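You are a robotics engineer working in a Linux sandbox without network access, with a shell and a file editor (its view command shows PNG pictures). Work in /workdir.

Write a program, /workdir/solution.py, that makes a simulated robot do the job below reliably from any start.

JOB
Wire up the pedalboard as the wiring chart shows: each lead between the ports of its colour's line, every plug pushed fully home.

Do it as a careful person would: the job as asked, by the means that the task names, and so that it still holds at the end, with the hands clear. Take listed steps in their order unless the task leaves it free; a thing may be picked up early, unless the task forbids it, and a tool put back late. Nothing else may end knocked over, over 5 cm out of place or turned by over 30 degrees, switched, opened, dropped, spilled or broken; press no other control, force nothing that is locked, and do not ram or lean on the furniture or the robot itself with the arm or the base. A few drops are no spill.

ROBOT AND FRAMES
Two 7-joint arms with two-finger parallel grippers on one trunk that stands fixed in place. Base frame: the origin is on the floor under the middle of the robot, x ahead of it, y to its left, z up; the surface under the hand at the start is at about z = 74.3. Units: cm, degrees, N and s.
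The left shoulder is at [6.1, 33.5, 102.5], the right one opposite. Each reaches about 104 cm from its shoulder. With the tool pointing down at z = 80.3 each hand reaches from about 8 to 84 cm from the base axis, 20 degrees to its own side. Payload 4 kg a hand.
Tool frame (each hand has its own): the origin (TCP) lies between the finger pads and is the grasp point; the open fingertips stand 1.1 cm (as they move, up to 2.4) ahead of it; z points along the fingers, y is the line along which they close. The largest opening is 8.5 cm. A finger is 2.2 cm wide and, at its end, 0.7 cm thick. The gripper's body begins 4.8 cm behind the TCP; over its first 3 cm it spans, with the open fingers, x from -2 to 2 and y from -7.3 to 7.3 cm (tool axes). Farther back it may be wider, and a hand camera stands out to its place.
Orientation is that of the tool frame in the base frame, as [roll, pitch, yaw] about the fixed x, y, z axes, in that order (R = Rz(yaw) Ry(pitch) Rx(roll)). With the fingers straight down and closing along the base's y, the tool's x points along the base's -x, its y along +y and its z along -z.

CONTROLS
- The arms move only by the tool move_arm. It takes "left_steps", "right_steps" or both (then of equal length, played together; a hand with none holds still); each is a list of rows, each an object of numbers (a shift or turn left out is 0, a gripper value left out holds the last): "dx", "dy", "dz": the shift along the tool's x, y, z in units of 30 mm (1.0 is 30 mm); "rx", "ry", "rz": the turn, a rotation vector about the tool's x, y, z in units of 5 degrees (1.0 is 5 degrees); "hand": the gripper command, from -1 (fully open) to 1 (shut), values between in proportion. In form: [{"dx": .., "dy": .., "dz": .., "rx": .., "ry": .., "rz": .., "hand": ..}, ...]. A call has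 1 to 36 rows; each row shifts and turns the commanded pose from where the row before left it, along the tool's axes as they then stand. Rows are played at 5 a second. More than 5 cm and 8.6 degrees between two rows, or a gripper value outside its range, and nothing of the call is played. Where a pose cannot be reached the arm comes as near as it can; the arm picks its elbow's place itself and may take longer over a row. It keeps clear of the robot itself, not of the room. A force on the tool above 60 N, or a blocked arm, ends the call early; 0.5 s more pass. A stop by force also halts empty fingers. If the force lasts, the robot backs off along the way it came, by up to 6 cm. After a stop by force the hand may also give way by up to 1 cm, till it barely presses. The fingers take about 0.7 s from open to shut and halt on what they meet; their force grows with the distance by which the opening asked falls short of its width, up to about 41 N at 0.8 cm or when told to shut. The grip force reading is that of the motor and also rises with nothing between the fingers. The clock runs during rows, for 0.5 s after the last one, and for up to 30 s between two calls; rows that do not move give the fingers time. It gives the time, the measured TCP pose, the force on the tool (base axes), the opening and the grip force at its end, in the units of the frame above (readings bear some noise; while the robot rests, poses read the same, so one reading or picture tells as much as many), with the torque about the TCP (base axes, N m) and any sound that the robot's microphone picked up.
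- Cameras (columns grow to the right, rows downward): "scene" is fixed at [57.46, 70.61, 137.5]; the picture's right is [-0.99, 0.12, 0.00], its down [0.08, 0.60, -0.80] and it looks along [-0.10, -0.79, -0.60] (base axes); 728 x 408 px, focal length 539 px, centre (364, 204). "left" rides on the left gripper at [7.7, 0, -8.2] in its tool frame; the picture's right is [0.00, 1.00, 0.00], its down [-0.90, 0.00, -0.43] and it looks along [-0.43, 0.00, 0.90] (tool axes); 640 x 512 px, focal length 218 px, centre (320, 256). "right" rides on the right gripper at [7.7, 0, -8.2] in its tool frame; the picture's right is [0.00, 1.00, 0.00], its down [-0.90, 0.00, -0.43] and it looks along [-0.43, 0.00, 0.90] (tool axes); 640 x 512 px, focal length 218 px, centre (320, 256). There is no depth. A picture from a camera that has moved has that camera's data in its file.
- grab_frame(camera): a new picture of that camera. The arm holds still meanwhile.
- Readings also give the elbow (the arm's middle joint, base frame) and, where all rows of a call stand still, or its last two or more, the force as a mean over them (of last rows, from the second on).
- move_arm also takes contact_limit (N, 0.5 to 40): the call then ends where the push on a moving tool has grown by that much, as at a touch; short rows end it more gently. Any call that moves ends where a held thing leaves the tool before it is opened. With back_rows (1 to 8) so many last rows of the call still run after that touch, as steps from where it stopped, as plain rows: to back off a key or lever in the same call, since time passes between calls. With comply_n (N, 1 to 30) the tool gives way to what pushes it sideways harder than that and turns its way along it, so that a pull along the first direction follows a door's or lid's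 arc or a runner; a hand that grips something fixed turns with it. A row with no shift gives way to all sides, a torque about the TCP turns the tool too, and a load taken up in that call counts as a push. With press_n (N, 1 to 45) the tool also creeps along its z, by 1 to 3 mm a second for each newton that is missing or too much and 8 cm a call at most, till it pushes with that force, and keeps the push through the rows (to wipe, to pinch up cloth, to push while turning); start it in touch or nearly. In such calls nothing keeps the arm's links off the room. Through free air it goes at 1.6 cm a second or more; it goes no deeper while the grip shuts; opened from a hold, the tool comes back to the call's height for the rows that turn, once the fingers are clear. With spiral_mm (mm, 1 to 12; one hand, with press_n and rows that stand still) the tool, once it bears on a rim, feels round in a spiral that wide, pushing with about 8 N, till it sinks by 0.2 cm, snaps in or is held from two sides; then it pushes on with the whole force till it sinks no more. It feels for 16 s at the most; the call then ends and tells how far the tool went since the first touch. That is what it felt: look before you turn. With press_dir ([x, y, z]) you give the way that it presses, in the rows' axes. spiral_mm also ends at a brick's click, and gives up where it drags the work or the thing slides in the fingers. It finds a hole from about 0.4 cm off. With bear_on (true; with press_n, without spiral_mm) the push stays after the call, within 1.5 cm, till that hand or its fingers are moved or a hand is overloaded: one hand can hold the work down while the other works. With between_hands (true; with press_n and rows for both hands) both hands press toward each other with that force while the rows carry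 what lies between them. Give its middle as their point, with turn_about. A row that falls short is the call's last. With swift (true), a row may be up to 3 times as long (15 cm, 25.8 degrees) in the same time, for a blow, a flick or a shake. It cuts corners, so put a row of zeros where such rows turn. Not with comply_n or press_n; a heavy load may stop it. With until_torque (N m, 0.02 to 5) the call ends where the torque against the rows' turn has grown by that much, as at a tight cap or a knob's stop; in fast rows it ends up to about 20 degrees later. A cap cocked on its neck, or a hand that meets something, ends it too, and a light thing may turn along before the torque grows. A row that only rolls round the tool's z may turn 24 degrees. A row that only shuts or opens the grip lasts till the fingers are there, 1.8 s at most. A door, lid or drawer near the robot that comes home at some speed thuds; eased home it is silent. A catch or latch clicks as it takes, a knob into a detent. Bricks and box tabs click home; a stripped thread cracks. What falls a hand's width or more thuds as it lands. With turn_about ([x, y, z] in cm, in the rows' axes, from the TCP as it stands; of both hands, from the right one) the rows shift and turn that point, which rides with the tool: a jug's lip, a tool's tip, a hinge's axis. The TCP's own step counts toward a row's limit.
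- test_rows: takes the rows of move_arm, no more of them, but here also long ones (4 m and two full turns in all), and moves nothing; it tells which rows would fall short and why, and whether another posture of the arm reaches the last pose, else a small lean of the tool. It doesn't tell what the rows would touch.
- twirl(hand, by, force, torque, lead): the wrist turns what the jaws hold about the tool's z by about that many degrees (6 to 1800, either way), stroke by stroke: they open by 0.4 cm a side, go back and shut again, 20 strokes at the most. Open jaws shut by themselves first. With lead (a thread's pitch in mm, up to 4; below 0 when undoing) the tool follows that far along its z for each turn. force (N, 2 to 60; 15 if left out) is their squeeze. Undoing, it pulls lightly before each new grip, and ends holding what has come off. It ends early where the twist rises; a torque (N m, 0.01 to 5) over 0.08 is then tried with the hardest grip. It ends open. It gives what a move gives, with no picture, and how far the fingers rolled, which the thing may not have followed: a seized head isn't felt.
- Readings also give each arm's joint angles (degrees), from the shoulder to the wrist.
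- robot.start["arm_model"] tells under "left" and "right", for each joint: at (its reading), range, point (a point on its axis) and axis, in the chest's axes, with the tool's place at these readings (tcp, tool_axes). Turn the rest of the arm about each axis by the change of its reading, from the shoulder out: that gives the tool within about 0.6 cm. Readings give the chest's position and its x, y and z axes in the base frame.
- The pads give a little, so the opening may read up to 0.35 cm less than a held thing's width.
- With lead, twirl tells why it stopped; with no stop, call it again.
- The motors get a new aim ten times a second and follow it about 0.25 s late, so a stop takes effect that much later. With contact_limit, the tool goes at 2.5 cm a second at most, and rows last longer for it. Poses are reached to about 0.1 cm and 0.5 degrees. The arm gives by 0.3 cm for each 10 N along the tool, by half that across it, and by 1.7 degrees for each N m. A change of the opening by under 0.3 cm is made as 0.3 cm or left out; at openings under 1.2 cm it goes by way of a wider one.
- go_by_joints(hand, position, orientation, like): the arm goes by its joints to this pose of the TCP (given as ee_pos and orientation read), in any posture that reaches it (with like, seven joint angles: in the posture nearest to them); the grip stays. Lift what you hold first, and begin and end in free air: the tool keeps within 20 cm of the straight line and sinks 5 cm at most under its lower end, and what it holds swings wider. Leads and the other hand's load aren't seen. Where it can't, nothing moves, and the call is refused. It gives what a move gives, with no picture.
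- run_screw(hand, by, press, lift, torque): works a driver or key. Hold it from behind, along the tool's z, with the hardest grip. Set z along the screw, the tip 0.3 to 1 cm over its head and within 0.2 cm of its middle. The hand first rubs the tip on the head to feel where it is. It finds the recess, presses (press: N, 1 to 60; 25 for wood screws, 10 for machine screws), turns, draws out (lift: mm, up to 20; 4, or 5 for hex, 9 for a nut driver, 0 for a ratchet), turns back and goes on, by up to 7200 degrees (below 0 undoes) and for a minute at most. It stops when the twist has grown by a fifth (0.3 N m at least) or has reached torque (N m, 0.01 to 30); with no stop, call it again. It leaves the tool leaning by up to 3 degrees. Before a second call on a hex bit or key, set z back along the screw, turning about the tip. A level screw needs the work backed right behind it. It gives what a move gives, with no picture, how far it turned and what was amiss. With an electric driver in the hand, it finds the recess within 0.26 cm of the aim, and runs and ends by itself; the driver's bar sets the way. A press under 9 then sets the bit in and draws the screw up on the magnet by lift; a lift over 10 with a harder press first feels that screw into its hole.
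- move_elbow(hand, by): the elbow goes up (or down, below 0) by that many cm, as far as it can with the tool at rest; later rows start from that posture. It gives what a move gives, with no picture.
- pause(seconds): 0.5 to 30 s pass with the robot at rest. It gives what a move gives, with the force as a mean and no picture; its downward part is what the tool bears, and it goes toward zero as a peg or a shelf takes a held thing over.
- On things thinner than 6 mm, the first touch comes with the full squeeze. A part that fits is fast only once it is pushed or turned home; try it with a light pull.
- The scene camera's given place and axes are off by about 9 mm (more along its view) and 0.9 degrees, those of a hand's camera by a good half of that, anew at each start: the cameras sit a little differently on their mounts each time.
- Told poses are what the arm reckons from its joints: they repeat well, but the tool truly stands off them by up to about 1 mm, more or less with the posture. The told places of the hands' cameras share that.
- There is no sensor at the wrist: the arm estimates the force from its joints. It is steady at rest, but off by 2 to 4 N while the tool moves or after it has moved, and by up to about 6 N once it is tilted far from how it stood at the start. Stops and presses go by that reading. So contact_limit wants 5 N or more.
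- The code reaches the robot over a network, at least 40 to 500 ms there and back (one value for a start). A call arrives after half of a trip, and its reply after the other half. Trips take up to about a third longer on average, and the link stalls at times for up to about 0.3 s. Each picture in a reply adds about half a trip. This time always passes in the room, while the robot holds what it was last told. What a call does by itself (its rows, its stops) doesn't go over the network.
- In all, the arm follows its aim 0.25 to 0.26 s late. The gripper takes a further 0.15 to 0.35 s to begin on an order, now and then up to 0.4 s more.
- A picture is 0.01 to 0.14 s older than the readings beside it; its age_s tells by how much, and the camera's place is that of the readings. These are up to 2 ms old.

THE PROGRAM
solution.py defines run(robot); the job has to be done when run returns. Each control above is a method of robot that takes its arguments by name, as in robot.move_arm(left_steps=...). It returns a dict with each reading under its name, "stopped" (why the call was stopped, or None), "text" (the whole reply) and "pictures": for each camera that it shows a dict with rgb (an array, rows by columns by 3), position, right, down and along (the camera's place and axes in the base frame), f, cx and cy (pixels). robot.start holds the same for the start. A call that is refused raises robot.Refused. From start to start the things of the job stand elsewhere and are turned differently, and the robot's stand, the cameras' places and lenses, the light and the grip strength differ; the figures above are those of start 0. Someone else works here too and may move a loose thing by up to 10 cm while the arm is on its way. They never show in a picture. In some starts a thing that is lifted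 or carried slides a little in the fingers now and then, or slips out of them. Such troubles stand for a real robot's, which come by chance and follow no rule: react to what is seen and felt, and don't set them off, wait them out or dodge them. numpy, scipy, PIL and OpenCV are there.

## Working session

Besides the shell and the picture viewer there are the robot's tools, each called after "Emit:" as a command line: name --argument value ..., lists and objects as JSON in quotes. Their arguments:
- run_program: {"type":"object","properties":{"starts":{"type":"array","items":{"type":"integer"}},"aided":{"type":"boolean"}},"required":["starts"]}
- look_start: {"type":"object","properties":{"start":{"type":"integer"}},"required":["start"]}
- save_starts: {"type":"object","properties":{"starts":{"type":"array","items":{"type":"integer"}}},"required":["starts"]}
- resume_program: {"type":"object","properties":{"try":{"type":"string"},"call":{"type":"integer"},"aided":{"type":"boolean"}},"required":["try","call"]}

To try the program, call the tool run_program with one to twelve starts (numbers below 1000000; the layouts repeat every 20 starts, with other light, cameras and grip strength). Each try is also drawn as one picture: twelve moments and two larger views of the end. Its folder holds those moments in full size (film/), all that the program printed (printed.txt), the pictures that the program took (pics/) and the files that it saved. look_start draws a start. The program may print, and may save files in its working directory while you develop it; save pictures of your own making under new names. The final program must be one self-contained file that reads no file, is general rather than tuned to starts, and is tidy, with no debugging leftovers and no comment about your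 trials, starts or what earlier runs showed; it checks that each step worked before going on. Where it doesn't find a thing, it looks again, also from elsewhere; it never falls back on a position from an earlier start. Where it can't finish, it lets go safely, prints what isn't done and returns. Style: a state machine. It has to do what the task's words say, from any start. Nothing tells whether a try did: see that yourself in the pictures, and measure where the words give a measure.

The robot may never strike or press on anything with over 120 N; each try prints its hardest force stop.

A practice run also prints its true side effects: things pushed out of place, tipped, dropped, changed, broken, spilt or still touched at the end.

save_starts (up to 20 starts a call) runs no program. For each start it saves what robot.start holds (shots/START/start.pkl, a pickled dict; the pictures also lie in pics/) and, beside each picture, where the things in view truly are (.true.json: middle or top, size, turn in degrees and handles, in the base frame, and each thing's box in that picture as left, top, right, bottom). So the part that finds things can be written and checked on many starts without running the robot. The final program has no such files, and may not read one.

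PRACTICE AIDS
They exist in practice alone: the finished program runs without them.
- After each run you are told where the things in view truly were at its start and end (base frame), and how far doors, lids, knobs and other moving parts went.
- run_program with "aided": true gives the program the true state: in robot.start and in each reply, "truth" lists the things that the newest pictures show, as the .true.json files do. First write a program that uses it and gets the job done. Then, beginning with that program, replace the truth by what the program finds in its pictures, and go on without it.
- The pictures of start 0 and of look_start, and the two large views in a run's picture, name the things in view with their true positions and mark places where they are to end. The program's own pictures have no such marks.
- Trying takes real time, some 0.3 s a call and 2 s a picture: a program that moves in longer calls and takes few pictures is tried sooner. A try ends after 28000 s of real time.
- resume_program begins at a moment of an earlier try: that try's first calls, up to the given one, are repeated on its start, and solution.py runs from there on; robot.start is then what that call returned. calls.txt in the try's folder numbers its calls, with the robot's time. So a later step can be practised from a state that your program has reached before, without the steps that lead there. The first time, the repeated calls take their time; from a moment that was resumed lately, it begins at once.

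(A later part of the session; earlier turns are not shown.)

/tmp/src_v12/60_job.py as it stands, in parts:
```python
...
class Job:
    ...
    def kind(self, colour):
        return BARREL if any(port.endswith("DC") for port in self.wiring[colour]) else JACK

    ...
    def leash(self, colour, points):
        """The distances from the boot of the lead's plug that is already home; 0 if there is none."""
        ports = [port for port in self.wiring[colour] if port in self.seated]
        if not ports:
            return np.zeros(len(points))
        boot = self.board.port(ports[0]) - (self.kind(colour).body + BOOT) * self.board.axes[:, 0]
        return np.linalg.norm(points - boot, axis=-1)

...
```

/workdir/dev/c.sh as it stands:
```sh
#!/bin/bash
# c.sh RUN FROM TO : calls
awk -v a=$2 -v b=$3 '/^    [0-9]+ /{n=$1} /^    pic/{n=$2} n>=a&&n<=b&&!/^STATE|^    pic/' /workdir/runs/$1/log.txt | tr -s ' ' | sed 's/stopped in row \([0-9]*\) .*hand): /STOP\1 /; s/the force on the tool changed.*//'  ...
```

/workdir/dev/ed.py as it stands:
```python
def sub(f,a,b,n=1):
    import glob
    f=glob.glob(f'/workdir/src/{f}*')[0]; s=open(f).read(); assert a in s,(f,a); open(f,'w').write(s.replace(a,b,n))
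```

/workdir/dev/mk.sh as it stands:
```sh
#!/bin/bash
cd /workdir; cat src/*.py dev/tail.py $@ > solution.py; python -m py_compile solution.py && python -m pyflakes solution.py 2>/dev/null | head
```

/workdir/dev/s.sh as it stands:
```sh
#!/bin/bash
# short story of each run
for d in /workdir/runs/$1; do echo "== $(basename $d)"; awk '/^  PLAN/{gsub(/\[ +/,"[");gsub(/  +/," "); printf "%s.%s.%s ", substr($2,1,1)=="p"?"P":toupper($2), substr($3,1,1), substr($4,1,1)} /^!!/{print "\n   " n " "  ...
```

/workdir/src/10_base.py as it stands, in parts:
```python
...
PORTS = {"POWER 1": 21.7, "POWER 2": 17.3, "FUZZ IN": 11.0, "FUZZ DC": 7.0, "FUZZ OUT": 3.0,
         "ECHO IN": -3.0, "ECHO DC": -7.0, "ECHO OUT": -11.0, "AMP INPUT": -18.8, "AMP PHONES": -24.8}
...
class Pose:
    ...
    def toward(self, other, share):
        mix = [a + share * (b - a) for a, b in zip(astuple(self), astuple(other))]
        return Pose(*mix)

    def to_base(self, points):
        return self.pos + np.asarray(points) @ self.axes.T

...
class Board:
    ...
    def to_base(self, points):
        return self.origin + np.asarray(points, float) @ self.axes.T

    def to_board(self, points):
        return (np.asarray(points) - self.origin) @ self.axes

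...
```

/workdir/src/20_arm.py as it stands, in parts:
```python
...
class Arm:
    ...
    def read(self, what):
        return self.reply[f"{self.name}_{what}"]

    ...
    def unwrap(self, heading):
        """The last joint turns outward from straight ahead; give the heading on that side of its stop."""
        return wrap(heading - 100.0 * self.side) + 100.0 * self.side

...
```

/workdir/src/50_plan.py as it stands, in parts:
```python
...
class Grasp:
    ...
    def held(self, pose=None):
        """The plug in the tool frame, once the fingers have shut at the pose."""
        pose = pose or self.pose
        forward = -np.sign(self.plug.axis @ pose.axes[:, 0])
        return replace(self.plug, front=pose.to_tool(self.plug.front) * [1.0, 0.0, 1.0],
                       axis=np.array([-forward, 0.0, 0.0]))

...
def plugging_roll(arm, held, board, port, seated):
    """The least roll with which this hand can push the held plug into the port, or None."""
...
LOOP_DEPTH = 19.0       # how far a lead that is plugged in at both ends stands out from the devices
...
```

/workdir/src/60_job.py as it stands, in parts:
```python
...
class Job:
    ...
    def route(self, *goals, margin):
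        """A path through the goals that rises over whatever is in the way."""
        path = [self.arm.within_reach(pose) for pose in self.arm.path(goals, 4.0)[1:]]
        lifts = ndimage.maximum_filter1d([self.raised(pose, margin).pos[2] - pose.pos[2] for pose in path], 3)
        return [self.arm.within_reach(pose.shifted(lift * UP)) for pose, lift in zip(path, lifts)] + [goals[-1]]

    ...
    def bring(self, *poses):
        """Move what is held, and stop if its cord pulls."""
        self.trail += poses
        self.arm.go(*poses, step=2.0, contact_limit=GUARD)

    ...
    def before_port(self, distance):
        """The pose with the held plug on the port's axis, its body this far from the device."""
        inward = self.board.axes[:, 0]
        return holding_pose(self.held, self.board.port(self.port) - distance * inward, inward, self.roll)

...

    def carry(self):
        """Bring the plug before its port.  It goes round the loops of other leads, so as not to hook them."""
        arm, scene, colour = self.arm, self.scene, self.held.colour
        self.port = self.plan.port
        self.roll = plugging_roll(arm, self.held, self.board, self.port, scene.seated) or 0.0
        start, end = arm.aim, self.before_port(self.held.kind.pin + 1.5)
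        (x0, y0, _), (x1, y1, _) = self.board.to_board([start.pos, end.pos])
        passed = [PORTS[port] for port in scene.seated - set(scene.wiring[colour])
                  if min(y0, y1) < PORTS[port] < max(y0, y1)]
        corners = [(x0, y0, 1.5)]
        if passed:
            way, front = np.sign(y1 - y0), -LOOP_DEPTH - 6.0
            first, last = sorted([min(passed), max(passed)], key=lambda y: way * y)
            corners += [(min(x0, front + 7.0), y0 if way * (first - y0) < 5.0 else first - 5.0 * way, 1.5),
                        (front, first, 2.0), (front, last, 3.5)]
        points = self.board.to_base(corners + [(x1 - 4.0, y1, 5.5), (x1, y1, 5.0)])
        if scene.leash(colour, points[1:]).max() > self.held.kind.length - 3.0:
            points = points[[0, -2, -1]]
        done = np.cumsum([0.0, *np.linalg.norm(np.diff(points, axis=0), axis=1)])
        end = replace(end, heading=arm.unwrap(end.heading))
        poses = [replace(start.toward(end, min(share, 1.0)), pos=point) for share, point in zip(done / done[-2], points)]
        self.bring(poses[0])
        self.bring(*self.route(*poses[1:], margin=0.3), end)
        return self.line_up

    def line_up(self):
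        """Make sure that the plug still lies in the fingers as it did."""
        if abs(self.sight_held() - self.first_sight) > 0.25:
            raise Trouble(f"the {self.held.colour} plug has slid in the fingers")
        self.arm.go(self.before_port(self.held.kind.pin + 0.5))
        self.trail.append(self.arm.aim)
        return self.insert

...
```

```bash
cd /workdir; cat > /tmp/e.py <<'EOF'
exec(open('/workdir/dev/ed.py').read())
s=open('/workdir/src/60_job.py').read()
a=s.index('    def carry(self):'); b=s.index('    def line_up(self):')
s=s[:a]+'''    def way_to_port(self, start, end):
        """The corners of the held plug's way.  It goes round the loops of other leads, so as not to hook them,
        and climbs meanwhile, so that its cord bends in the air and does not shove the far plug."""
        scene, colour = self.scene, self.held.colour
        (x0, y0, _), (x1, y1, _) = self.board.to_board([start, end])
        passed = [PORTS[port] for port in scene.seated - set(scene.wiring[colour])
                  if min(y0, y1) < PORTS[port] < max(y0, y1)]
        direct = [(x0, y0, 1.5), (x1 - 4.0, y1, 5.5), (x1, y1, 5.0)]
        if passed:
            way, front = np.sign(y1 - y0), -LOOP_DEPTH - 6.0
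            first, last = sorted([min(passed), max(passed)], key=lambda y: way * y)
            top = min(2.0 + 0.7 * abs(last - first), 16.0)
            points = self.board.to_base([
                direct[0], (min(x0, front + 7.0), y0 if way * (first - y0) < 5.0 else first - 5.0 * way, 1.5),
                (front, first, 2.0), (front, (first + last) / 2.0, 0.75 * top + 0.5), (front, last, top),
                (x1 - 4.0, y1, max(5.5, 0.65 * top)), direct[-1]])
            if scene.leash(colour, points[1:]).max() < self.held.kind.length - 3.0:
                return points
        return self.board.to_base(direct)

    def carry(self):
        arm = self.arm
        self.port = self.plan.port
        self.roll = plugging_roll(arm, self.held, self.board, self.port, self.scene.seated) or 0.0
        start, end = arm.aim, self.before_port(self.held.kind.pin + 1.5)
        end = replace(end, heading=arm.unwrap(end.heading))
        points = self.way_to_port(start.pos, end.pos)
        done = np.cumsum([0.0, *np.linalg.norm(np.diff(points, axis=0), axis=1)])
        turned = np.minimum(done / min(done[-2], 22.0), 1.0)
        poses = [replace(start.toward(end, share), pos=point) for share, point in zip(turned, points)]
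        self.bring(poses[0])
        self.bring(*self.route(*poses[1:], margin=0.3), end)
        return self.line_up

'''+s[b:]
open('/workdir/src/60_job.py','w').write(s)
EOF
python /tmp/e.py; for r in 018_start2006 016_start6 016_start10; do echo $r; grep -n -B4 "PLAN plug.* r\[.*FUZZ DC" runs/$r/log.txt runs/$r/*/log.txt 2>/dev/null| cut -c1-150; grep -A1 "PLAN plug.* r\[.*FUZZ DC" -h runs/$r/log.txt | head -3; done; ls runs/018_start2006
```

```text
018_start2006
runs/018_start2006/log.txt-435-    297 l 8  t712 [-13.01 -12.04  19.91] h5 l-0 r0 F [-0.1 -1.2  0.2] gap 2.4    
runs/018_start2006/log.txt-436-    pic 298
runs/018_start2006/log.txt-437-  loose r[-20.65 -24.49  -3.95] h-87 p0 s0.94 | r[-22.81  19.91  -3.95] h94 p0 s0.93
runs/018_start2006/log.txt-438-STATE choose
runs/018_start2006/log.txt:439:  PLAN plug left r[-20.65 -24.49  -3.95] h-87 p0 s0.94 heading 93 roll 0 gap 2.2 -> FUZZ DC None
  PLAN plug left r[-20.65 -24.49  -3.95] h-87 p0 s0.94 heading 93 roll 0 gap 2.2 -> FUZZ DC None
STATE aim
016_start6
runs/016_start6/log.txt-662-    448 l 8  t846 [-12.92 -11.98  19.88] h5 l-0 r-0 F [ 0.6  1.3 -0.6] gap 2.41    
runs/016_start6/log.txt-663-    pic 449
runs/016_start6/log.txt-664-  loose r[-20.68 -24.52  -3.95] h-88 p0 s0.94 | r[-22.83  19.89  -3.95] h93 p0 s0.92
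runs/016_start6/log.txt-665-STATE choose
runs/016_start6/log.txt:666:  PLAN plug left r[-20.68 -24.52  -3.95] h-88 p0 s0.94 heading 92 roll 0 gap 2.2 -> FUZZ DC None
  PLAN plug left r[-20.68 -24.52  -3.95] h-88 p0 s0.94 heading 92 roll 0 gap 2.2 -> FUZZ DC None
STATE aim
016_start10
runs/016_start10/log.txt-313-  loose r[-17.63 -28.51  -3.95] h-92 p0 s0.94 | r[-16.23  15.82  -3.95] h87 p0 s0.93
runs/016_start10/log.txt-314-STATE choose
runs/016_start10/log.txt-315-    211 l 3  t441 [-13.05 -11.99  25.7 ] h5 l0 r0 F [-2.6  1.4 -0.6] gap 2.36    
runs/016_start10/log.txt-316-    212 l go_by_joints {'hand': 'left', 'posi': [40.0, 55.0, 104.3], 'orie': [180.0, 0.0, -120.0], 'like': [-40.0, 18.0, 
runs/016_start10/log.txt:317:  PLAN plug right r[-17.63 -28.51  -3.95] h-92 p0 s0.94 heading -92 roll 0 gap 2.2 -> FUZZ DC None
  PLAN plug right r[-17.63 -28.51  -3.95] h-92 p0 s0.94 heading -92 roll 0 gap 2.2 -> FUZZ DC None
STATE aim
calls.txt
film
film.png
log.txt
pics
pics.pkl
printed.txt
solution.py
```

```bash
cd /workdir; dev/mk.sh; wc -l solution.py
```

```text
1569 solution.py
```

Emit:
run_program --starts '[5006,5010,5015,5018]'

```text
start 5006: the program ran to its end; ended at 859 s after 431 calls; force stops 0; side effects: none; picture: runs/020_start5006/film.png
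truly, at the start (base frame, cm): yellow patch lead middle [37.4, 11.1, 74.3]; yellow plug middle [35.8, 31.5, 74.6], turned 12.0 degrees; yellow plug middle [39.3, -9.2, 74.6], turned 25.0 degrees; green patch lead middle [61.4, 2.8, 74.3]; green plug middle [60.8, 23.2, 74.6], turned 13.0 degrees; green plug middle [62.1, -17.6, 74.6], turned 9.0 degrees; red power lead middle [42.8, 6.7, 74.3]; red plug middle [41.9, 29.1, 74.6], turned 75.0 degrees; red plug middle [44.1, -15.6, 74.6], turned 14.0 degrees; white power lead middle [58.5, 11.0, 74.3]; white plug middle [59.4, 33.3, 74.6], turned 11.0 degrees; white plug middle [58.0, -11.4, 74.6], turned 6.0 degrees
truly, at the end (base frame, cm): yellow patch lead middle [52.7, 9.8, 76.8]; yellow plug middle [64.1, 12.0, 78.5], turned 116.0 degrees; yellow plug middle [64.1, 6.0, 78.5], turned 59.0 degrees; green patch lead middle [54.5, -2.0, 77.4]; green plug middle [64.1, -2.0, 78.5], turned -42.0 degrees; green plug middle [64.1, -9.8, 78.5], turned 89.0 degrees; red power lead middle [52.2, 23.5, 76.2]; red plug middle [63.6, 30.7, 78.5], turned 90.0 degrees; red plug middle [63.6, 16.0, 78.5], turned 91.0 degrees; white power lead middle [54.9, 11.3, 77.4]; white plug middle [63.6, 26.3, 78.5], turned -87.0 degrees; cleaner bottle middle [43.5, -73.4, 79.4], turned -90.0 degrees; blue duster middle [58.4, -53.1, 76.4], its own corners [[62.3, -51.2, 74.4], [55.9, -43.4, 74.4], [64.6, -52.8, 76.7], [54.6, -64.9, 74.4]], 22% lying open; polish bottle middle [52.0, -73.4, 79.4], turned -90.0 degrees; fret oil bottle middle [60.5, -73.4, 79.4], turned -90.0 degrees
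seated 8 moves 16 setbacks 2 t 858.9

start 5010: the program ran to its end; ended at 566 s after 260 calls; force stops 0; side effects: none; picture: runs/020_start5010/film.png
truly, at the start (base frame, cm): yellow patch lead middle [35.3, 10.7, 74.3]; yellow plug middle [35.2, 31.1, 74.6], turned 8.0 degrees; yellow plug middle [35.6, -9.7, 74.6], turned 21.0 degrees; green patch lead middle [46.6, 12.1, 74.3]; green plug middle [45.6, 32.5, 74.6], turned 14.0 degrees; green plug middle [47.7, -8.2, 74.6], turned 10.0 degrees; red power lead middle [42.6, 2.7, 74.3]; red plug middle [43.5, 25.1, 74.6], turned 70.0 degrees; red plug middle [42.1, -19.6, 74.6], turned 9.0 degrees; white power lead middle [52.3, 5.4, 74.3]; white plug middle [53.4, 27.8, 74.6], turned 11.0 degrees; white plug middle [51.6, -16.9, 74.6], turned 5.0 degrees
truly, at the end (base frame, cm): yellow patch lead middle [47.7, 9.8, 76.8]; yellow plug middle [59.1, 12.0, 78.5], turned 104.0 degrees; yellow plug middle [59.1, 6.0, 78.5], turned 89.0 degrees; green patch lead middle [47.6, -5.3, 76.5]; green plug middle [59.1, -2.0, 78.5], turned 91.0 degrees; green plug middle [59.1, -9.8, 78.5], turned -57.0 degrees; red power lead middle [47.2, 23.3, 76.1]; red plug middle [58.5, 30.7, 78.4], turned 91.0 degrees; red plug middle [58.6, 16.0, 78.5], turned 77.0 degrees; white power lead middle [48.4, 14.6, 76.1]; white plug middle [58.6, 26.3, 78.5], turned -96.0 degrees; white plug middle [58.6, 2.0, 78.5], turned -18.0 degrees; blue duster middle [53.4, -53.1, 76.4], its own corners [[57.3, -51.2, 74.4], [50.9, -43.4, 74.4], [59.6, -52.8, 76.7], [49.6, -64.9, 74.4]], 22% lying open; cleaner bottle middle [38.5, -73.4, 79.4], turned -90.0 degrees; polish bottle middle [47.0, -73.4,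 79.4], turned -90.0 degrees; fret oil bottle middle [55.5, -73.4, 79.4], turned -90.0 degrees
seated 8 moves 10 setbacks 1 t 565.9

start 5015: the program ran to its end; ended at 732 s after 370 calls; force stops 0; side effects: none; picture: runs/020_start5015/film.png
truly, at the start (base frame, cm): yellow patch lead middle [35.0, -14.5, 74.4]; yellow plug middle [39.4, 5.5, 74.7], turned 80.0 degrees; yellow plug middle [31.1, -34.5, 74.6], turned -8.0 degrees; green patch lead middle [47.1, -4.0, 74.5]; green plug middle [46.7, 16.5, 74.6], turned -167.0 degrees; green plug middle [46.9, -24.4, 74.6], turned 2.0 degrees; red power lead middle [38.6, -6.2, 74.3]; red plug middle [38.5, 16.2, 74.6], turned 175.0 degrees; red plug middle [39.1, -28.5, 74.6], turned 10.0 degrees; white power lead middle [49.4, -14.1, 74.3]; white plug middle [44.0, 7.6, 74.6], turned 24.0 degrees; white plug middle [55.0, -35.7, 74.6], turned 23.0 degrees
truly, at the end (base frame, cm): yellow patch lead middle [47.7, -5.3, 76.6]; yellow plug middle [59.1, -3.0, 78.5], turned 90.0 degrees; yellow plug middle [59.0, -9.0, 78.5], turned 86.0 degrees; green patch lead middle [47.6, -20.4, 76.6]; green plug middle [59.1, -17.0, 78.5], turned 91.0 degrees; green plug middle [59.1, -24.8, 78.5], turned 63.0 degrees; red power lead middle [47.3, 8.5, 76.1]; red plug middle [58.6, 15.7, 78.5], turned 94.0 degrees; red plug middle [58.6, 1.0, 78.5], turned 87.0 degrees; white power lead middle [48.4, -1.0, 76.3]; white plug middle [58.6, 11.3, 78.5], turned 90.0 degrees; white plug middle [58.6, -13.0, 78.5], turned 90.0 degrees; blue duster middle [53.4, -68.1, 76.4], its own corners [[57.3, -66.2, 74.4], [50.9, -58.4, 74.4], [59.6, -67.8, 76.7], [49.6, -79.9, 74.4]], 22% lying open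; cleaner bottle middle [38.5, -88.4, 79.4], turned -90.0 degrees; fret oil bottle middle [55.5, -88.4, 79.4], turned -90.0 degrees
seated 8 moves 17 setbacks 6 t 732.3

start 5018: the program ran to its end; ended at 562 s after 264 calls; force stops 0; side effects: none; picture: runs/020_start5018/film.png
truly, at the start (base frame, cm): yellow patch lead middle [28.0, -5.7, 74.3]; yellow plug middle [28.6, 14.7, 74.6], turned 6.0 degrees; yellow plug middle [27.6, -26.1, 74.6], turned 19.0 degrees; green patch lead middle [42.6, 1.3, 74.3]; green plug middle [41.7, 21.7, 74.6], turned 14.0 degrees; green plug middle [43.7, -19.0, 74.6], turned 10.0 degrees; red power lead middle [36.8, -2.7, 74.3]; red plug middle [33.8, 19.5, 74.6], turned 81.0 degrees; red plug middle [40.2, -24.8, 74.6], turned 19.0 degrees; white power lead middle [48.2, 1.6, 74.3]; white plug middle [47.7, 24.0, 74.6], turned 15.0 degrees; white plug middle [49.0, -20.8, 74.6], turned 9.0 degrees; wiring chart middle [81.4, 1.3, 91.1], turned -81.0 degrees
truly, at the end (base frame, cm): yellow patch lead middle [42.7, 4.7, 76.6]; yellow plug middle [54.1, 7.0, 78.5], turned 93.0 degrees; yellow plug middle [54.1, 1.0, 78.5], turned -85.0 degrees; green patch lead middle [42.6, -10.2, 76.7]; green plug middle [54.1, -7.0, 78.5], turned 65.0 degrees; green plug middle [54.0, -14.8, 78.5], turned -76.0 degrees; red power lead middle [42.2, 18.4, 76.1]; red plug middle [53.6, 25.7, 78.5], turned 92.0 degrees; red plug middle [53.6, 11.0, 78.5], turned -63.0 degrees; white power lead middle [43.4, 9.4, 76.1]; white plug middle [53.6, 21.3, 78.5], turned 91.0 degrees; blue duster middle [48.4, -58.1, 76.4], its own corners [[52.3, -56.2, 74.4], [45.9, -48.4, 74.4], [54.6, -57.8, 76.7], [44.6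, -69.9, 74.4]], 22% lying open; cleaner bottle middle [33.5, -78.4, 79.4], turned -90.0 degrees; fret oil bottle middle [50.5, -78.4, 79.4], turned -90.0 degrees
seated 8 moves 10 setbacks 1 t 562.2
```

```bash
cd /workdir; python dev/a19.py '020*'; dev/s.sh '020*' | cut -c1-200
```

```text
020_start5006 g(-12,-17)>AMP IN far(-11,16)-2,-4 | y(-26,-17)>ECHO I far(-29,21)+1,+1 | w(-10,-22)>ECHO D far(-15,15)+1,+6 | r(-24,-24)>FUZZ D far(-23,20)-0,+5
020_start5010 g(-12,-16)>AMP IN far(-14,22)-1,-11 | y(-24,-18)>ECHO I far(-25,21)+1,+3 | w(-8,-26)>ECHO D far(-6,19)-1,-4 | r(-18,-29)>FUZZ D far(-16,16)+0,+4
020_start5015 g(-13,-17)>AMP IN far(-13,21)-1,-10 | y(-28,-27)>ECHO I far(-21,10)+1,+4 | w(-9,-29)>ECHO D far(-16,14)-1,+2 | r(-21,-22)>FUZZ D far(-21,22)-0,+2
020_start5018 g(-11,-22)>AMP IN far(-13,17)-2,-6 | y(-27,-29)>ECHO I far(-26,10)+0,+6 | w(-10,-29)>ECHO D far(-7,16)-0,-1 | r(-15,-29)>FUZZ D far(-21,15)-0,+5
== 020_start5006
RELAY.l.g 
   48 !! lay_down: the left arm did not arrive: stopped in row 3 (left hand): the held thing left the tool; the commanded pose is now the measured one
TUG.r.g RELAY.l.w TUG.l.g P.r.g 
   140 !! aim: the green lead cannot be taken as it lies
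RELAY.r.g P.r.g spiral(188) PRESS(193) RELAY.l.g P.l.g P.r.y P.l.y P.r.w P.l.w P.l.r P.l.r P.r.g spiral(419) 
     SEATS {'-0.08, '-0.12, '-0.06, '-0.06, '-0.1, '-0.1, '-0.05, '-0.04}
== 020_start5010
P.r.g TUG.l.g 
   63 !! aim: the green lead cannot be taken as it lies
TUG.l.g P.l.g P.r.y spiral(132) P.l.y P.r.w P.l.w P.r.r P.l.r 
     SEATS {'-0.11, '-0.09, '-0.08, '-0.08, '-0.06, '-0.06, '0.05, '0.04}
== 020_start5015
RELAY.r.w P.r.g spiral(71) P.l.g 
   84 !! aim: the green lead cannot be taken as it lies
RELAY.l.g 
   100 !! pick: the fingers met something 0.58 cm too high
RELAY.r.g 
   117 !! pick: the fingers met something 0.51 cm too high
TUG.r.g 
   133 !! pick: the fingers met something 0.36 cm too high
TUG.l.g 
   146 !! aim: the green lead cannot be taken as it lies
TUG.l.g P.l.g P.r.y spiral(215) P.r.y 
   225 !! aim: the yellow lead cannot be taken as it lies
RELAY.r.y P.r.y P.r.w P.l.w P.r.r P.l.r 
     SEATS {'-0.08, '-0.1, '-0.08, '0.04, '-0.08, '-0.08, '-0.01, '-0.02}
== 020_start5018
RELAY.r.w P.r.g P.l.g spiral(96) P.l.y spiral(119) P.l.y spiral(143) P.r.w P.l.w P.r.r P.l.r 
   229 !! pick: the fingers met something 5.77 cm too high
P.r.r 
     SEATS {'-0.17, '-0.05, '-0.14, '-0.14, '-0.13, '-0.12, '-0.11, '-0.1}
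```

View /workdir/runs/020_start5006/film.png

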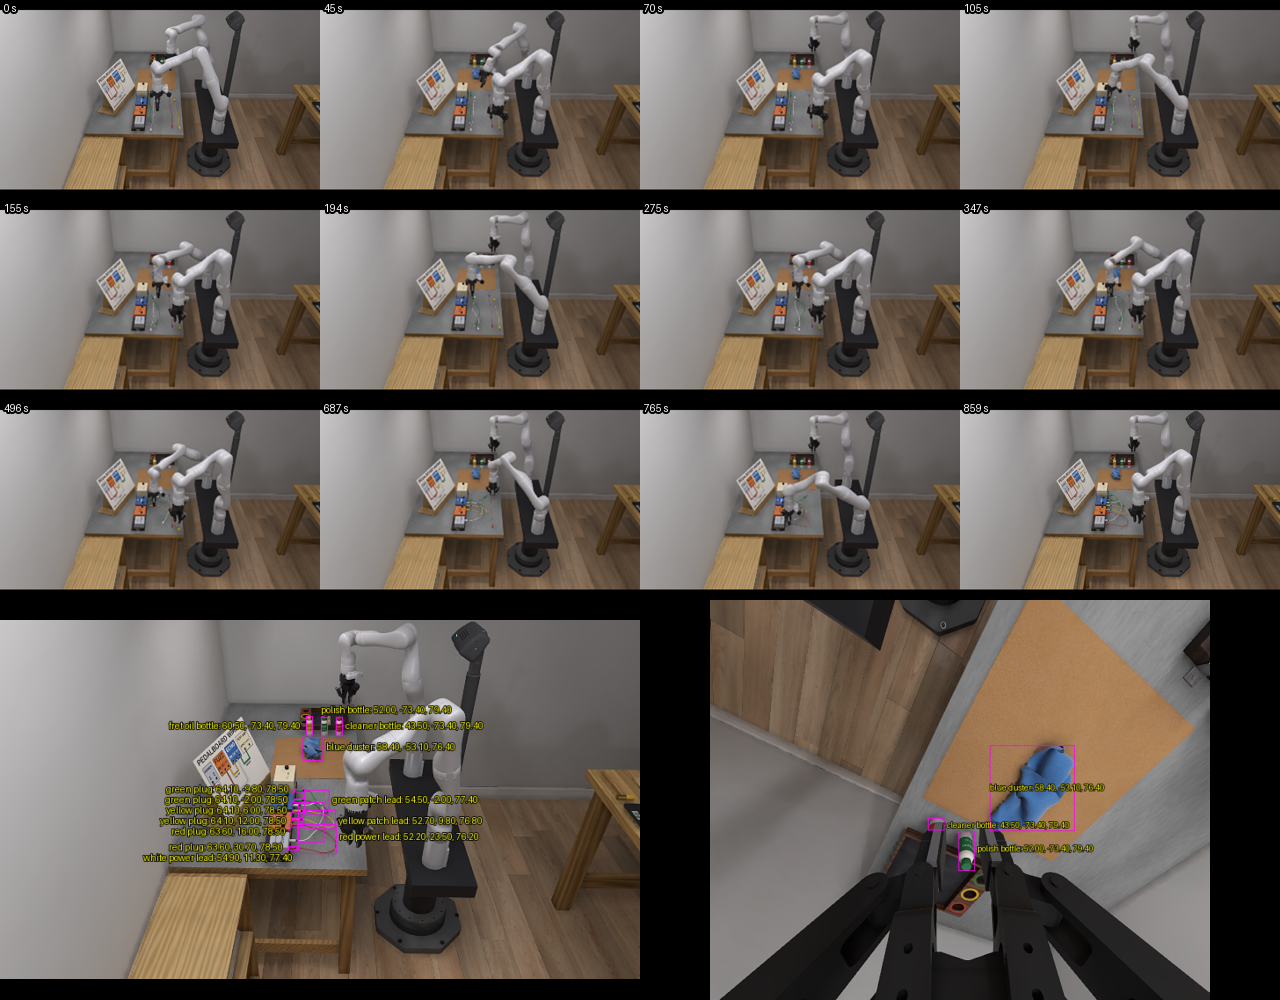

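```bash
cd /workdir; dev/c.sh 020_start5006 40 62 170; echo ...; dev/c.sh 020_start5006 176 204 170; echo ...; dev/c.sh 020_start5006 385 431 170
```

```text
 41 l 6 t76 [ 0.6 16.85 7.79] h90 l0 r-0 F [1.8 1.1 1.8] gap 2.35 
 aimed relay left g[-3.82 12.98 -3.73] h92 p-2 s1.00 heading 92 roll -12 gap 1.9 -> ECHO OUT (array([-11. , 9. , -2.11]), 90)
 43 l 3 t78 [-5.72 12.24 4.98] h92 l0 r-12 F [0.5 0.2 1.3] gap 1.87 
 44 l 11 {'cont': 6.0} t82 [-4.38 12.3 -1.33] h92 l0 r-12 F [-0.1 0.3 1. ] gap 1.87 
 45 l 13 {'cont': 5.0} t84 [-4.29 12.32 -1.9 ] h92 l0 r-12 F [-1. 0. 2.1] gap 1.87 STOP10 
 46 l 1 t86 [-4.28 12.32 -1.9 ] h92 l0 r-12 F [-0.8 1.2 1.9] gap 1.33 
 47 l 1 {'cont': 9.0} t87 [-4.68 12.39 -0.17] h92 l0 r-12 F [ 1.6 -0.8 -0.9] gap 1.33 
 48 l 5 {'cont': 9.0} t89 [-7.77 10.8 -0.28] h91 l-0 r-6 F [ 0.7 -0.7 0.5] gap 0.0 STOP3 the held thing left the tool; the commanded pose is now the measured one 
!! lay_down: the left arm did not arrive: STOP3 the held thing left the tool; the commanded pose is now the measured one
 49 l 1 t90 [-7.78 10.79 -0.29] h91 l-0 r-6 F [-0.4 0.2 -0.3] gap 1.29 
 50 l 3 t92 [-8.17 10.86 3.69] h91 l-0 r-6 F [1.2 0. 0.7] gap 1.29 
 51 l 7 t94 [-16.71 10.83 25.79] h91 l-0 r-0 F [ 1.7 -1.3 1.7] gap 1.29 
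 52 l go_by_joints {'hand': 'left', 'posi': [40.0, 55.0, 104.3], 'orie': [180.0, 0.0, -120.0], 'like': [-40.0, 18.0, 10.0, 90.0, -3.0, 72.0, 122.0]} t99 [-24.66 46. 25.74
 53 l 14 t103 [-2.25 14.77 10.89] h-0 l15 r-0 F [1.2 0.7 1.9] gap 2.41 
 55 l 7 t105 [-2.02 1.08 11.01] h0 l15 r0 F [2.4 0.1 1. ] gap 2.41 
 57 l 7 t108 [ -2. -12.89 12.96] h0 l15 r0 F [ 0.1 -1.3 -0.6] gap 2.41 
 SEATS {'ECHO OUT': None, 'AMP INPUT': None, 'FUZZ OUT': None, 'ECHO IN': None, 'POWER 2': None, 'ECHO DC': None, 'POWER 1': None, 'FUZZ DC': None}
 59 l 7 t110 [-12.98 -11.95 19.98] h5 l0 r0 F [ 0.8 -0.5 0.1] gap 2.41 
 61 l 8 t113 [-5.96 6.06 19.98] h5 l0 r0 F [-0.1 -0.4 0.8] gap 2.41 
 loose g[-7.33 12.15 -3.85] h96 p0 s0.83 | g[ -2.97 -25.88 -3.85] h-90 p0 s0.83 | y[-28.79 21.34 -3.85] h95 p0 s0.94 | y[-25.55 -17.08 -3.85] h-85 p0 s0.93 | w[ -6.78 -20
...
 aimed plug right g[-11.74 -16.88 -3.77] h-27 p4 s0.99 heading -27 roll 0 gap 2.4 -> AMP INPUT None
 177 r 3 t314 [-12.29 -16.68 4.86] h-27 l-0 r-0 F [-1.8 1.1 -0.8] gap 2.41 
 178 r 11 {'cont': 6.0} t317 [-12.27 -16.72 -1.53] h-27 l-0 r0 F [-1.4 1.6 -1.4] gap 2.41 
 179 r 13 {'cont': 5.0} t320 [-12.27 -16.71 -2.14] h-27 l-0 r-0 F [-1.3 1.8 -0.6] gap 2.41 STOP11 
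 180 r 1 t322 [-12.25 -16.73 -2.11] h-27 l-0 r-0 F [-0.9 0.7 -0.3] gap 1.33 
 SIGHT -0.07999999999999874
 182 r 2 {'cont': 9.0} t324 [-12.27 -16.72 1.5 ] h-27 l-0 r-0 F [-1.5 2.1 -1.4] gap 1.33 
 183 r 11 {'cont': 9.0} t330 [ -6.94 -18.75 1.75] h0 l0 r-0 F [-1. 1.4 -2. ] gap 1.33 
 SIGHT -0.09999999999999876
 185 r 1 t331 [ -5.94 -18.82 1.73] h0 l-0 r-0 F [ 0. 0.7 -0.4] gap 1.33 
 186 r 14 {'cont': 8.0} t333 [ -5.25 -18.76 1.73] h0 l-0 r-0 F [-1.2 1. -1.8] gap 1.33 STOP9 
 187 r 1 t334 [ -5.25 -18.76 1.72] h0 l-0 r-0 F [-0.9 1. -1.9] gap 1.33 
 188 r 3 {'pres': 15.0, 'spir': 4.0} t347 [ -4.21 -18.72 1.25] h-0 l-4 r-1 F [-2.2 1.9 -1.6] gap 1.29 STOP3 it sank and bears again, or is held from two sides; the comman
 189 r 26 {'cont': 28.0} t351 [ -4.24 -18.77 1.14] h0 l-2 r-0 F [-1.9 2.5 -1.4] gap 1.29 STOP15 
 SIGHT -0.1599999999999988
 191 r 1 t352 [ -4.25 -18.77 1.12] h0 l-2 r-0 F [-1.3 2.1 0.8] gap 1.29 
 192 r 1 t354 [ -4.2 -18.79 1.07] h0 l-2 r-0 F [-0.9 2.2 -1.6] gap 1.97 
 193 r 3 t355 [ -4.08 -18.73 5.07] h0 l-2 r-0 F [-0.9 0.8 -1.9] gap 1.97 
 194 r 4 t357 [ -7.01 -18.8 6.66] h-0 l0 r0 F [-1.7 0.8 -1.8] gap 1.97 
 195 r 9 {'cont': 6.0} t359 [ -6.99 -18.81 1.65] h-0 l0 r0 F [-1.9 1.4 -0.9] gap 1.97 
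 196 r 1 t361 [ -7. -18.78 1.64] h0 l0 r0 F [-2.4 2.6 -1. ] gap 0.71 
 197 r 26 {'cont': 32.0} t365 [ -6.82 -18.72 1.41] h0 l-3 r-1 F [-4.6 2.6 2.1] gap 0.71 STOP21 
 198 r 1 t366 [ -6.82 -18.73 1.42] h0 l-3 r-1 F [-4.6 2.5 1.9] gap 0.71 
 199 r 1 t368 [ -6.73 -18.7 1.34] h0 l-3 r-1 F [-2.1 2. -0.6] gap 1.39 
 200 r 3 t369 [ -6.61 -18.69 5.29] h0 l-3 r-1 F [ 0.2 0.4 -1.2] gap 1.39 
 201 r 8 t371 [-13.06 -11.99 19.9 ] h-5 l0 r0 F [-1. 0.5 -2.2] gap 2.41 
 203 r 6 t374 [-8.38 -2.06 19.92] h-5 l0 r0 F [-3.2 1.2 -1.7] gap 2.41 
 loose g[-12.78 11.15 -3.85] h68 p0 s0.84 | y[-25.51 -17.08 -3.85] h-85 p0 s0.94 | y[-28.78 21.38 -3.85] h95 p0 s0.92 | w[-12.48 23.02 -3.95] h79 p0 s0.95 | w[ -7.73 -20.
...
 386 l 7 t779 [-1.97 1.01 10.92] h-0 l15 r0 F [0.8 2.4 2.7] gap 2.35 
 388 l 7 t781 [ -1.95 -12.97 12.92] h-0 l15 r0 F [0.2 0.9 2.2] gap 2.35 
 390 l 5 t784 [ 1.07 -17.97 14.95] h-0 l15 r0 F [0.4 0.4 1.5] gap 2.35 
 392 l 7 t786 [ 1.07 -5.97 10.93] h-0 l15 r0 F [0.5 1.5 2.5] gap 2.35 
 394 l 7 t788 [ 1.07 8.02 10.93] h-0 l15 r0 F [ 1.7 -0.7 3.3] gap 2.35 
 396 l 6 t790 [ 1.04 20.07 10.93] h-0 l15 r0 F [ 0.9 -0.8 2.4] gap 2.35 
 SEATS {'ECHO OUT': -0.04, 'AMP INPUT': None, 'FUZZ OUT': -0.02, 'ECHO IN': -0.04, 'POWER 2': -0.05, 'ECHO DC': -0.05, 'POWER 1': -0.0, 'FUZZ DC': -0.02}
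 398 l 8 t793 [-5.97 6.01 19.89] h5 l0 r-0 F [1.3 1. 1.2] gap 2.35 
 400 l 8 t796 [-13.02 -12. 19.82] h5 l0 r-0 F [ 0. -1.2 1.5] gap 2.35 
 loose g[-16.66 -21.34 -3.85] h-120 p0 s0.91
 402 l 3 t798 [-16.66 -11.94 25.64] h5 l0 r-0 F [ 0.7 -0.9 0.8] gap 2.35 
 403 l go_by_joints {'hand': 'left', 'posi': [40.0, 55.0, 104.3], 'orie': [180.0, 0.0, -120.0], 'like': [-40.0, 18.0, 10.0, 90.0, -3.0, 72.0, 122.0]} t802 [-24.66 45.99 2
 PLAN plug right g[-16.66 -21.34 -3.85] h-120 p0 s0.91 heading -120 roll 0 gap 2.4 -> AMP INPUT None
 404 r 14 t805 [-14.72 -26.88 4.85] h-120 l0 r-0 F [-2.6 2.8 -2.5] gap 2.35 
 406 r 6 t807 [-22.63 -22.45 4.85] h-120 l-0 r-0 F [-1.3 0.3 -1.6] gap 2.35 
 aimed plug right g[-16.71 -21.34 -3.71] h-120 p-6 s0.99 heading -120 roll 0 gap 2.4 -> AMP INPUT None
 408 r 3 t809 [-16.48 -20.79 4.81] h-120 l-0 r-0 F [-1.5 0.5 -1.4] gap 2.35 
 409 r 11 {'cont': 6.0} t812 [-16.5 -20.83 -1.57] h-120 l-0 r-0 F [-1.5 0.4 -0.9] gap 2.35 
 410 r 13 {'cont': 5.0} t815 [-16.53 -20.84 -2.13] h-120 l-0 r-0 F [-1. 1.1 -0.1] gap 2.35 STOP10 
 411 r 1 t816 [-16.51 -20.85 -2.1 ] h-120 l-0 r-0 F [-0.2 1.1 -0.1] gap 1.36 
 SIGHT 0.22000000000000153
 413 r 2 {'cont': 9.0} t819 [-16.49 -20.83 1.43] h-120 l-0 r-0 F [-0.8 0.9 -1. ] gap 1.36 
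 414 r 23 {'cont': 9.0} t826 [ -6.94 -18.78 1.72] h0 l-0 r-0 F [-0.7 0.1 -1.4] gap 1.36 
 SIGHT 0.22000000000000153
 416 r 1 t827 [ -5.94 -18.81 1.74] h0 l-0 r-0 F [-1. 2.6 -1.3] gap 1.36 
 417 r 14 {'cont': 8.0} t830 [ -5.18 -18.74 1.74] h0 l0 r-0 F [-3. -0.1 -0.9] gap 1.36 STOP9 
 418 r 1 t830 [ -5.18 -18.74 1.73] h0 l-0 r-0 F [-2.7 -0.2 -1.3] gap 1.36 
 419 r 3 {'pres': 15.0, 'spir': 4.0} t836 [ -4.42 -18.73 2.09] h-0 l-1 r-1 F [-3.8 0.1 -3. ] gap 1.33 STOP3 it sank and bears again, or is held from two sides; the comman
 420 r 27 {'cont': 28.0} t842 [ -2.16 -18.77 1.45] h0 l0 r-0 F [-26.9 -3.4 2.8] gap 1.33 snap 
 421 r 1 t843 [ -2.17 -18.77 1.45] h0 l0 r-0 F [-1.2 0.2 -1.8] gap 1.33 
 422 r 1 t844 [ -2.28 -18.79 1.46] h0 l0 r-0 F [-1.6 0.5 -1.1] gap 2.04 
 423 r 3 t846 [ -2.24 -18.85 5.5 ] h0 l0 r-0 F [-1.5 1.3 -2.9] gap 2.04 
 loose g[-16.66 -21.34 -3.85] h-120 p0 s0.91
 424 r 7 t848 [ -2.07 -13.07 13.02] h0 l15 r0 F [-1.1 1.1 -0.9] gap 2.35 
 426 r 7 t850 [-2.09 0.98 11.03] h0 l15 r0 F [-2.6 -0.5 -1. ] gap 2.35 
 428 r 5 t852 [-4.5 6.9 11. ] h0 l15 r0 F [-0.5 0. -1.9] gap 2.35 
 SEATS {'ECHO OUT': -0.08, 'AMP INPUT': -0.12, 'FUZZ OUT': -0.06, 'ECHO IN': -0.06, 'POWER 2': -0.1, 'ECHO DC': -0.1, 'POWER 1': -0.05, 'FUZZ DC': -0.04}
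 430 r 7 t855 [-16.76 6.9 25.8 ] h0 l-0 r0 F [ 0.9 0.7 -1.3] gap 2.35 
 431 r go_by_joints {'hand': 'right', 'posi': [40.0, -55.0, 104.3], 'orie': [180.0, 0.0, 120.0], 'like': [40.0, 18.0, -10.0, 90.0, 3.0, 72.0, 178.0]} t859 [-24.76 -64.05 
```

```bash
cd /workdir; dev/c.sh 020_start5018 218 236 170; cat dev/a7.py; ls runs/020_start5006/pics | sed -n 1,200p | tr '\n' ' ' | cut -c1-1500; cat dev/lib.py
```

```text
 218 r 7 t470 [-6. 6.07 19.99] h-5 l-0 r-0 F [ 0.9 -0.6 1.6] gap 2.39 
 220 r 8 t472 [-13.06 -11.97 19.9 ] h-5 l-0 r-0 F [-0.4 -0.5 -0.3] gap 2.39 
 loose r[-21.1 19.78 -3.95] h93 p0 s0.96
 222 r 3 t474 [-12.96 -11.93 25.72] h-5 l-0 r-0 F [ 0.5 -0.7 1. ] gap 2.39 
 223 r go_by_joints {'hand': 'right', 'posi': [40.0, -55.0, 104.3], 'orie': [180.0, 0.0, 120.0], 'like': [40.0, 18.0, -10.0, 90.0, 3.0, 72.0, 178.0]} t477 [-14.95 -59.01 
 PLAN plug left r[-21.1 19.78 -3.95] h93 p0 s0.96 heading 93 roll 0 gap 2.2 -> POWER 1 None
 224 l 12 t480 [-16.86 24.22 4.87] h93 l-0 r0 F [ 0.7 -0.2 0.2] gap 2.39 
 226 l 6 t482 [-25.85 23.8 4.85] h93 l-0 r0 F [0.9 0.9 1.3] gap 2.39 
 aimed plug left r[-21.12 19.87 -3.98] h93 p1 s1.00 heading 93 roll 0 gap 2.2 -> POWER 1 None
 228 l 3 t484 [-21.15 19.53 4.89] h93 l-0 r0 F [ 0.4 2.7 -2. ] gap 2.11 
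 229 l 11 {'cont': 6.0} t485 [-21.15 19.56 3.66] h93 l-0 r0 F [-0.5 -0.6 0.6] gap 2.11 STOP4 
!! pick: the fingers met something 5.77 cm too high
 230 l 1 t486 [-21.15 19.56 3.65] h93 l-0 r0 F [-0.4 -0.6 0.6] gap 2.8 
 231 l 3 t488 [-21.18 19.55 7.66] h93 l-0 r-0 F [-0.6 -1.1 -0.3] gap 2.8 
 232 l 6 t490 [-14.73 19.55 25.77] h93 l-0 r0 F [-0.1 -0.2 0.3] gap 2.8 
 233 l go_by_joints {'hand': 'left', 'posi': [40.0, 55.0, 104.3], 'orie': [180.0, 0.0, -120.0], 'like': [-40.0, 18.0, 10.0, 90.0, -3.0, 72.0, 122.0]} t494 [-14.73 51.11 2
 234 l 15 t498 [-6.26 5.92 19.94] h5 l-0 r0 F [1.8 0.4 0.1] gap 2.39 
 236 l 8 t501 [-13.27 -12.04 19.97] h5 l-0 r0 F [0.2 0.1 0.6] gap 2.39 
exec(open('/workdir/dev/lib.py').read())
ims=[]
for a in sys.argv[1:]:
  run,*calls=a.split(':')
  for e in pics(run):
    if str(e['call']) in calls or e['tag'] in calls:
        v=view(e); h=e['held']; p=replace(h,front=e['pose'].to_base(h.front),axis=e['pose'].axes@h.axis)
        im=cv2.resize(u8(v.rgb[220:400,280:360]),None,fx=3,fy=3,interpolation=cv2.INTER_CUBIC)
        for s in (-h.kind.pin,0,h.kind.body,h.kind.body+BOOT):
            u=(v.project(p.point(s))-[280,220]+0.5)*3-0.5; cv2.line(im,(int(u[0])-60,int(u[1])),(int(u[0])-45,int(u[1])),(0,255,255),1)
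        ims.append(label(im,'%d %s'%(e['call'],e['tag'])))
sheet(ims,8,'/tmp/m0.png')
000_left.json 000_left.png 000_right.json 000_right.png 000_scene.json 000_scene.png 008_left.json 008_left.png 012_left.json 012_left.png 014_left.json 014_left.png 017_left.json 017_left.png 019_left.json 019_left.png 021_left.json 021_left.png 028_right.json 028_right.png 030_right.json 030_right.png 033_right.json 033_right.png 035_right.json 035_right.png 037_right.json 037_right.png 040_right.json 040_right.png 042_right.json 042_right.png 045_right.json 045_right.png 050_left.json 050_left.png 053_left.json 053_left.png 069_left.json 069_left.png 072_left.json 072_left.png 074_left.json 074_left.png 076_left.json 076_left.png 079_left.json 079_left.png 084_right.json 084_right.png 086_right.json 086_right.png 102_right.json 102_right.png 104_right.json 104_right.png 106_right.json 106_right.png 109_right.json 109_right.png 114_left.json 114_left.png 116_left.json 116_left.png 131_left.json 131_left.png 134_left.json 134_left.png 136_left.json 136_left.png 138_left.json 138_left.png 153_left.json 153_left.png 156_left.json 156_left.png 158_left.json 158_left.png 160_left.json 160_left.png 162_left.json 162_left.png 164_left.json 164_left.png 169_right.json 169_right.png 171_right.json 171_right.png 178_right.json 178_right.png 180_right.json 180_right.png 183_right.json 183_right.png 185_right.json 185_right.png 187_right.json 187_right.png 189_right.json 189_right.png 203_right.json 203_right.png 206_right.json 206_right.png 208_right.json 208_right.png 210_right.json 
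import sys,pickle,glob,time,os
sys.path.insert(0,'/workdir/dev'); from util import sheet
for f in sorted(glob.glob('/workdir/src/*.py')): exec(compile(open(f).read(),f,'exec'))
np.set_printoptions(precision=2,suppress=True,linewidth=200)
def calib(k):
    d=pickle.load(open(f'/workdir/runs/008_start{k}/cal.pkl','rb')); c=f'/tmp/cal{k}.pkl'
    if not os.path.exists(c):
        board=Board(*d['board']); S=[]
        for e in d['data']:
            if e['tag']=='cal':
                v=View(e['pic']); m=match_ports(v,board,2.5)
                if m: S.append((e['hand'],v,m))
        b,m,res=fit_board(board,S); pickle.dump((b.origin,b.yaw,m),open(c,'wb'))
    o,y,m=pickle.load(open(c,'rb'))
    for e in d['data']: e['view']=View(e['pic'],m[e['hand']])
    return Board(o,y),d['data']
KS=[0,2,4,5,7,9,11,14,16,17]
def true_plugs(truth):
    out=[]
    leads={t['name'].split()[0]:t for t in truth if 'lead' in t['name']}
    for t in truth:
        if not t['name'].endswith('plug'): continue
        c=t['name'].split()[0]; ctr=np.array(t['centre'])
        if c not in leads: continue
        ends=np.array(leads[c]['corners']); half=t['size'][2]/2
        e=ends[np.argmin(np.abs(np.linalg.norm(ends-ctr,axis=1)-half))]
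        out.append((c,ctr,unit(ctr-e)))
    return out
KIND=dict(red=BARREL,white=BARREL,yellow=JACK,green=JACK)
def tplugs(truth): return [Plug(c,KIND[c],ctr+ax*(0.72 if KIND[c] is JACK else 1.25),ax) for c,ctr,ax in true_plugs(truth)]
def perr(p,T):
    t=min([t for t in T if t.colour==p.colour],key=lambda t:np.linalg.norm(t.middle-p.middle),default=None)
    if t is None: return np.full(5,9.)
    d=p.middle-t.middle
    return np.array([d@t.axis,d@unit(np.cross(UP,t.axis)),d[2],wrap(heading_of(p.axis)-heading_of(t.axis)),np.degrees(np.arcsin(p.axis[2])-np.arcsin(t.axis[2]))])
from util import load
def pics(run):
    if not os.path.isdir(run): run=sorted(glob.glob(f'/workdir/runs/{run}'))[-1]
    P=pickle.load(open(run+'/pics.pkl','rb')); fs=[f for f in sorted(glob.glob(run+'/pics/*.png'),key=lambda f:int(os.path.basename(f).split('_')[0])) if not os.path.basename(f).startswith('000')]
    fs=fs[len(fs)-len(P):]
    for e,f in zip(P,fs):
        e['file']=f; e['pose']=Pose(*e['pose']); e['board']=e['board'] and Board(*e['board'])
        if e['held']: e['held']=Plug(e['held'][0],KIND[e['held'][0]],*e['held'][1:3])
    return P
def view(e): return View(load(e['file']),e['mount'],e['grey'])
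def u8(im,g=0.75): return (255*np.clip(im/255.,0,1)**g).astype(np.uint8)
def label(im,t): im=np.ascontiguousarray(im); cv2.putText(im,t,(3,14),0,.45,(255,255,0),1); return im
def ortho(e,cell=0.13,x=(3,-38),y=(33,-50)):
    b=e['board']; return u8(view(e).sample(grid(b.to_base([0,0,-4.1]),b.axes[:,0],b.axes[:,1],np.arange(*x,-cell),np.arange(*y,-cell))))
```

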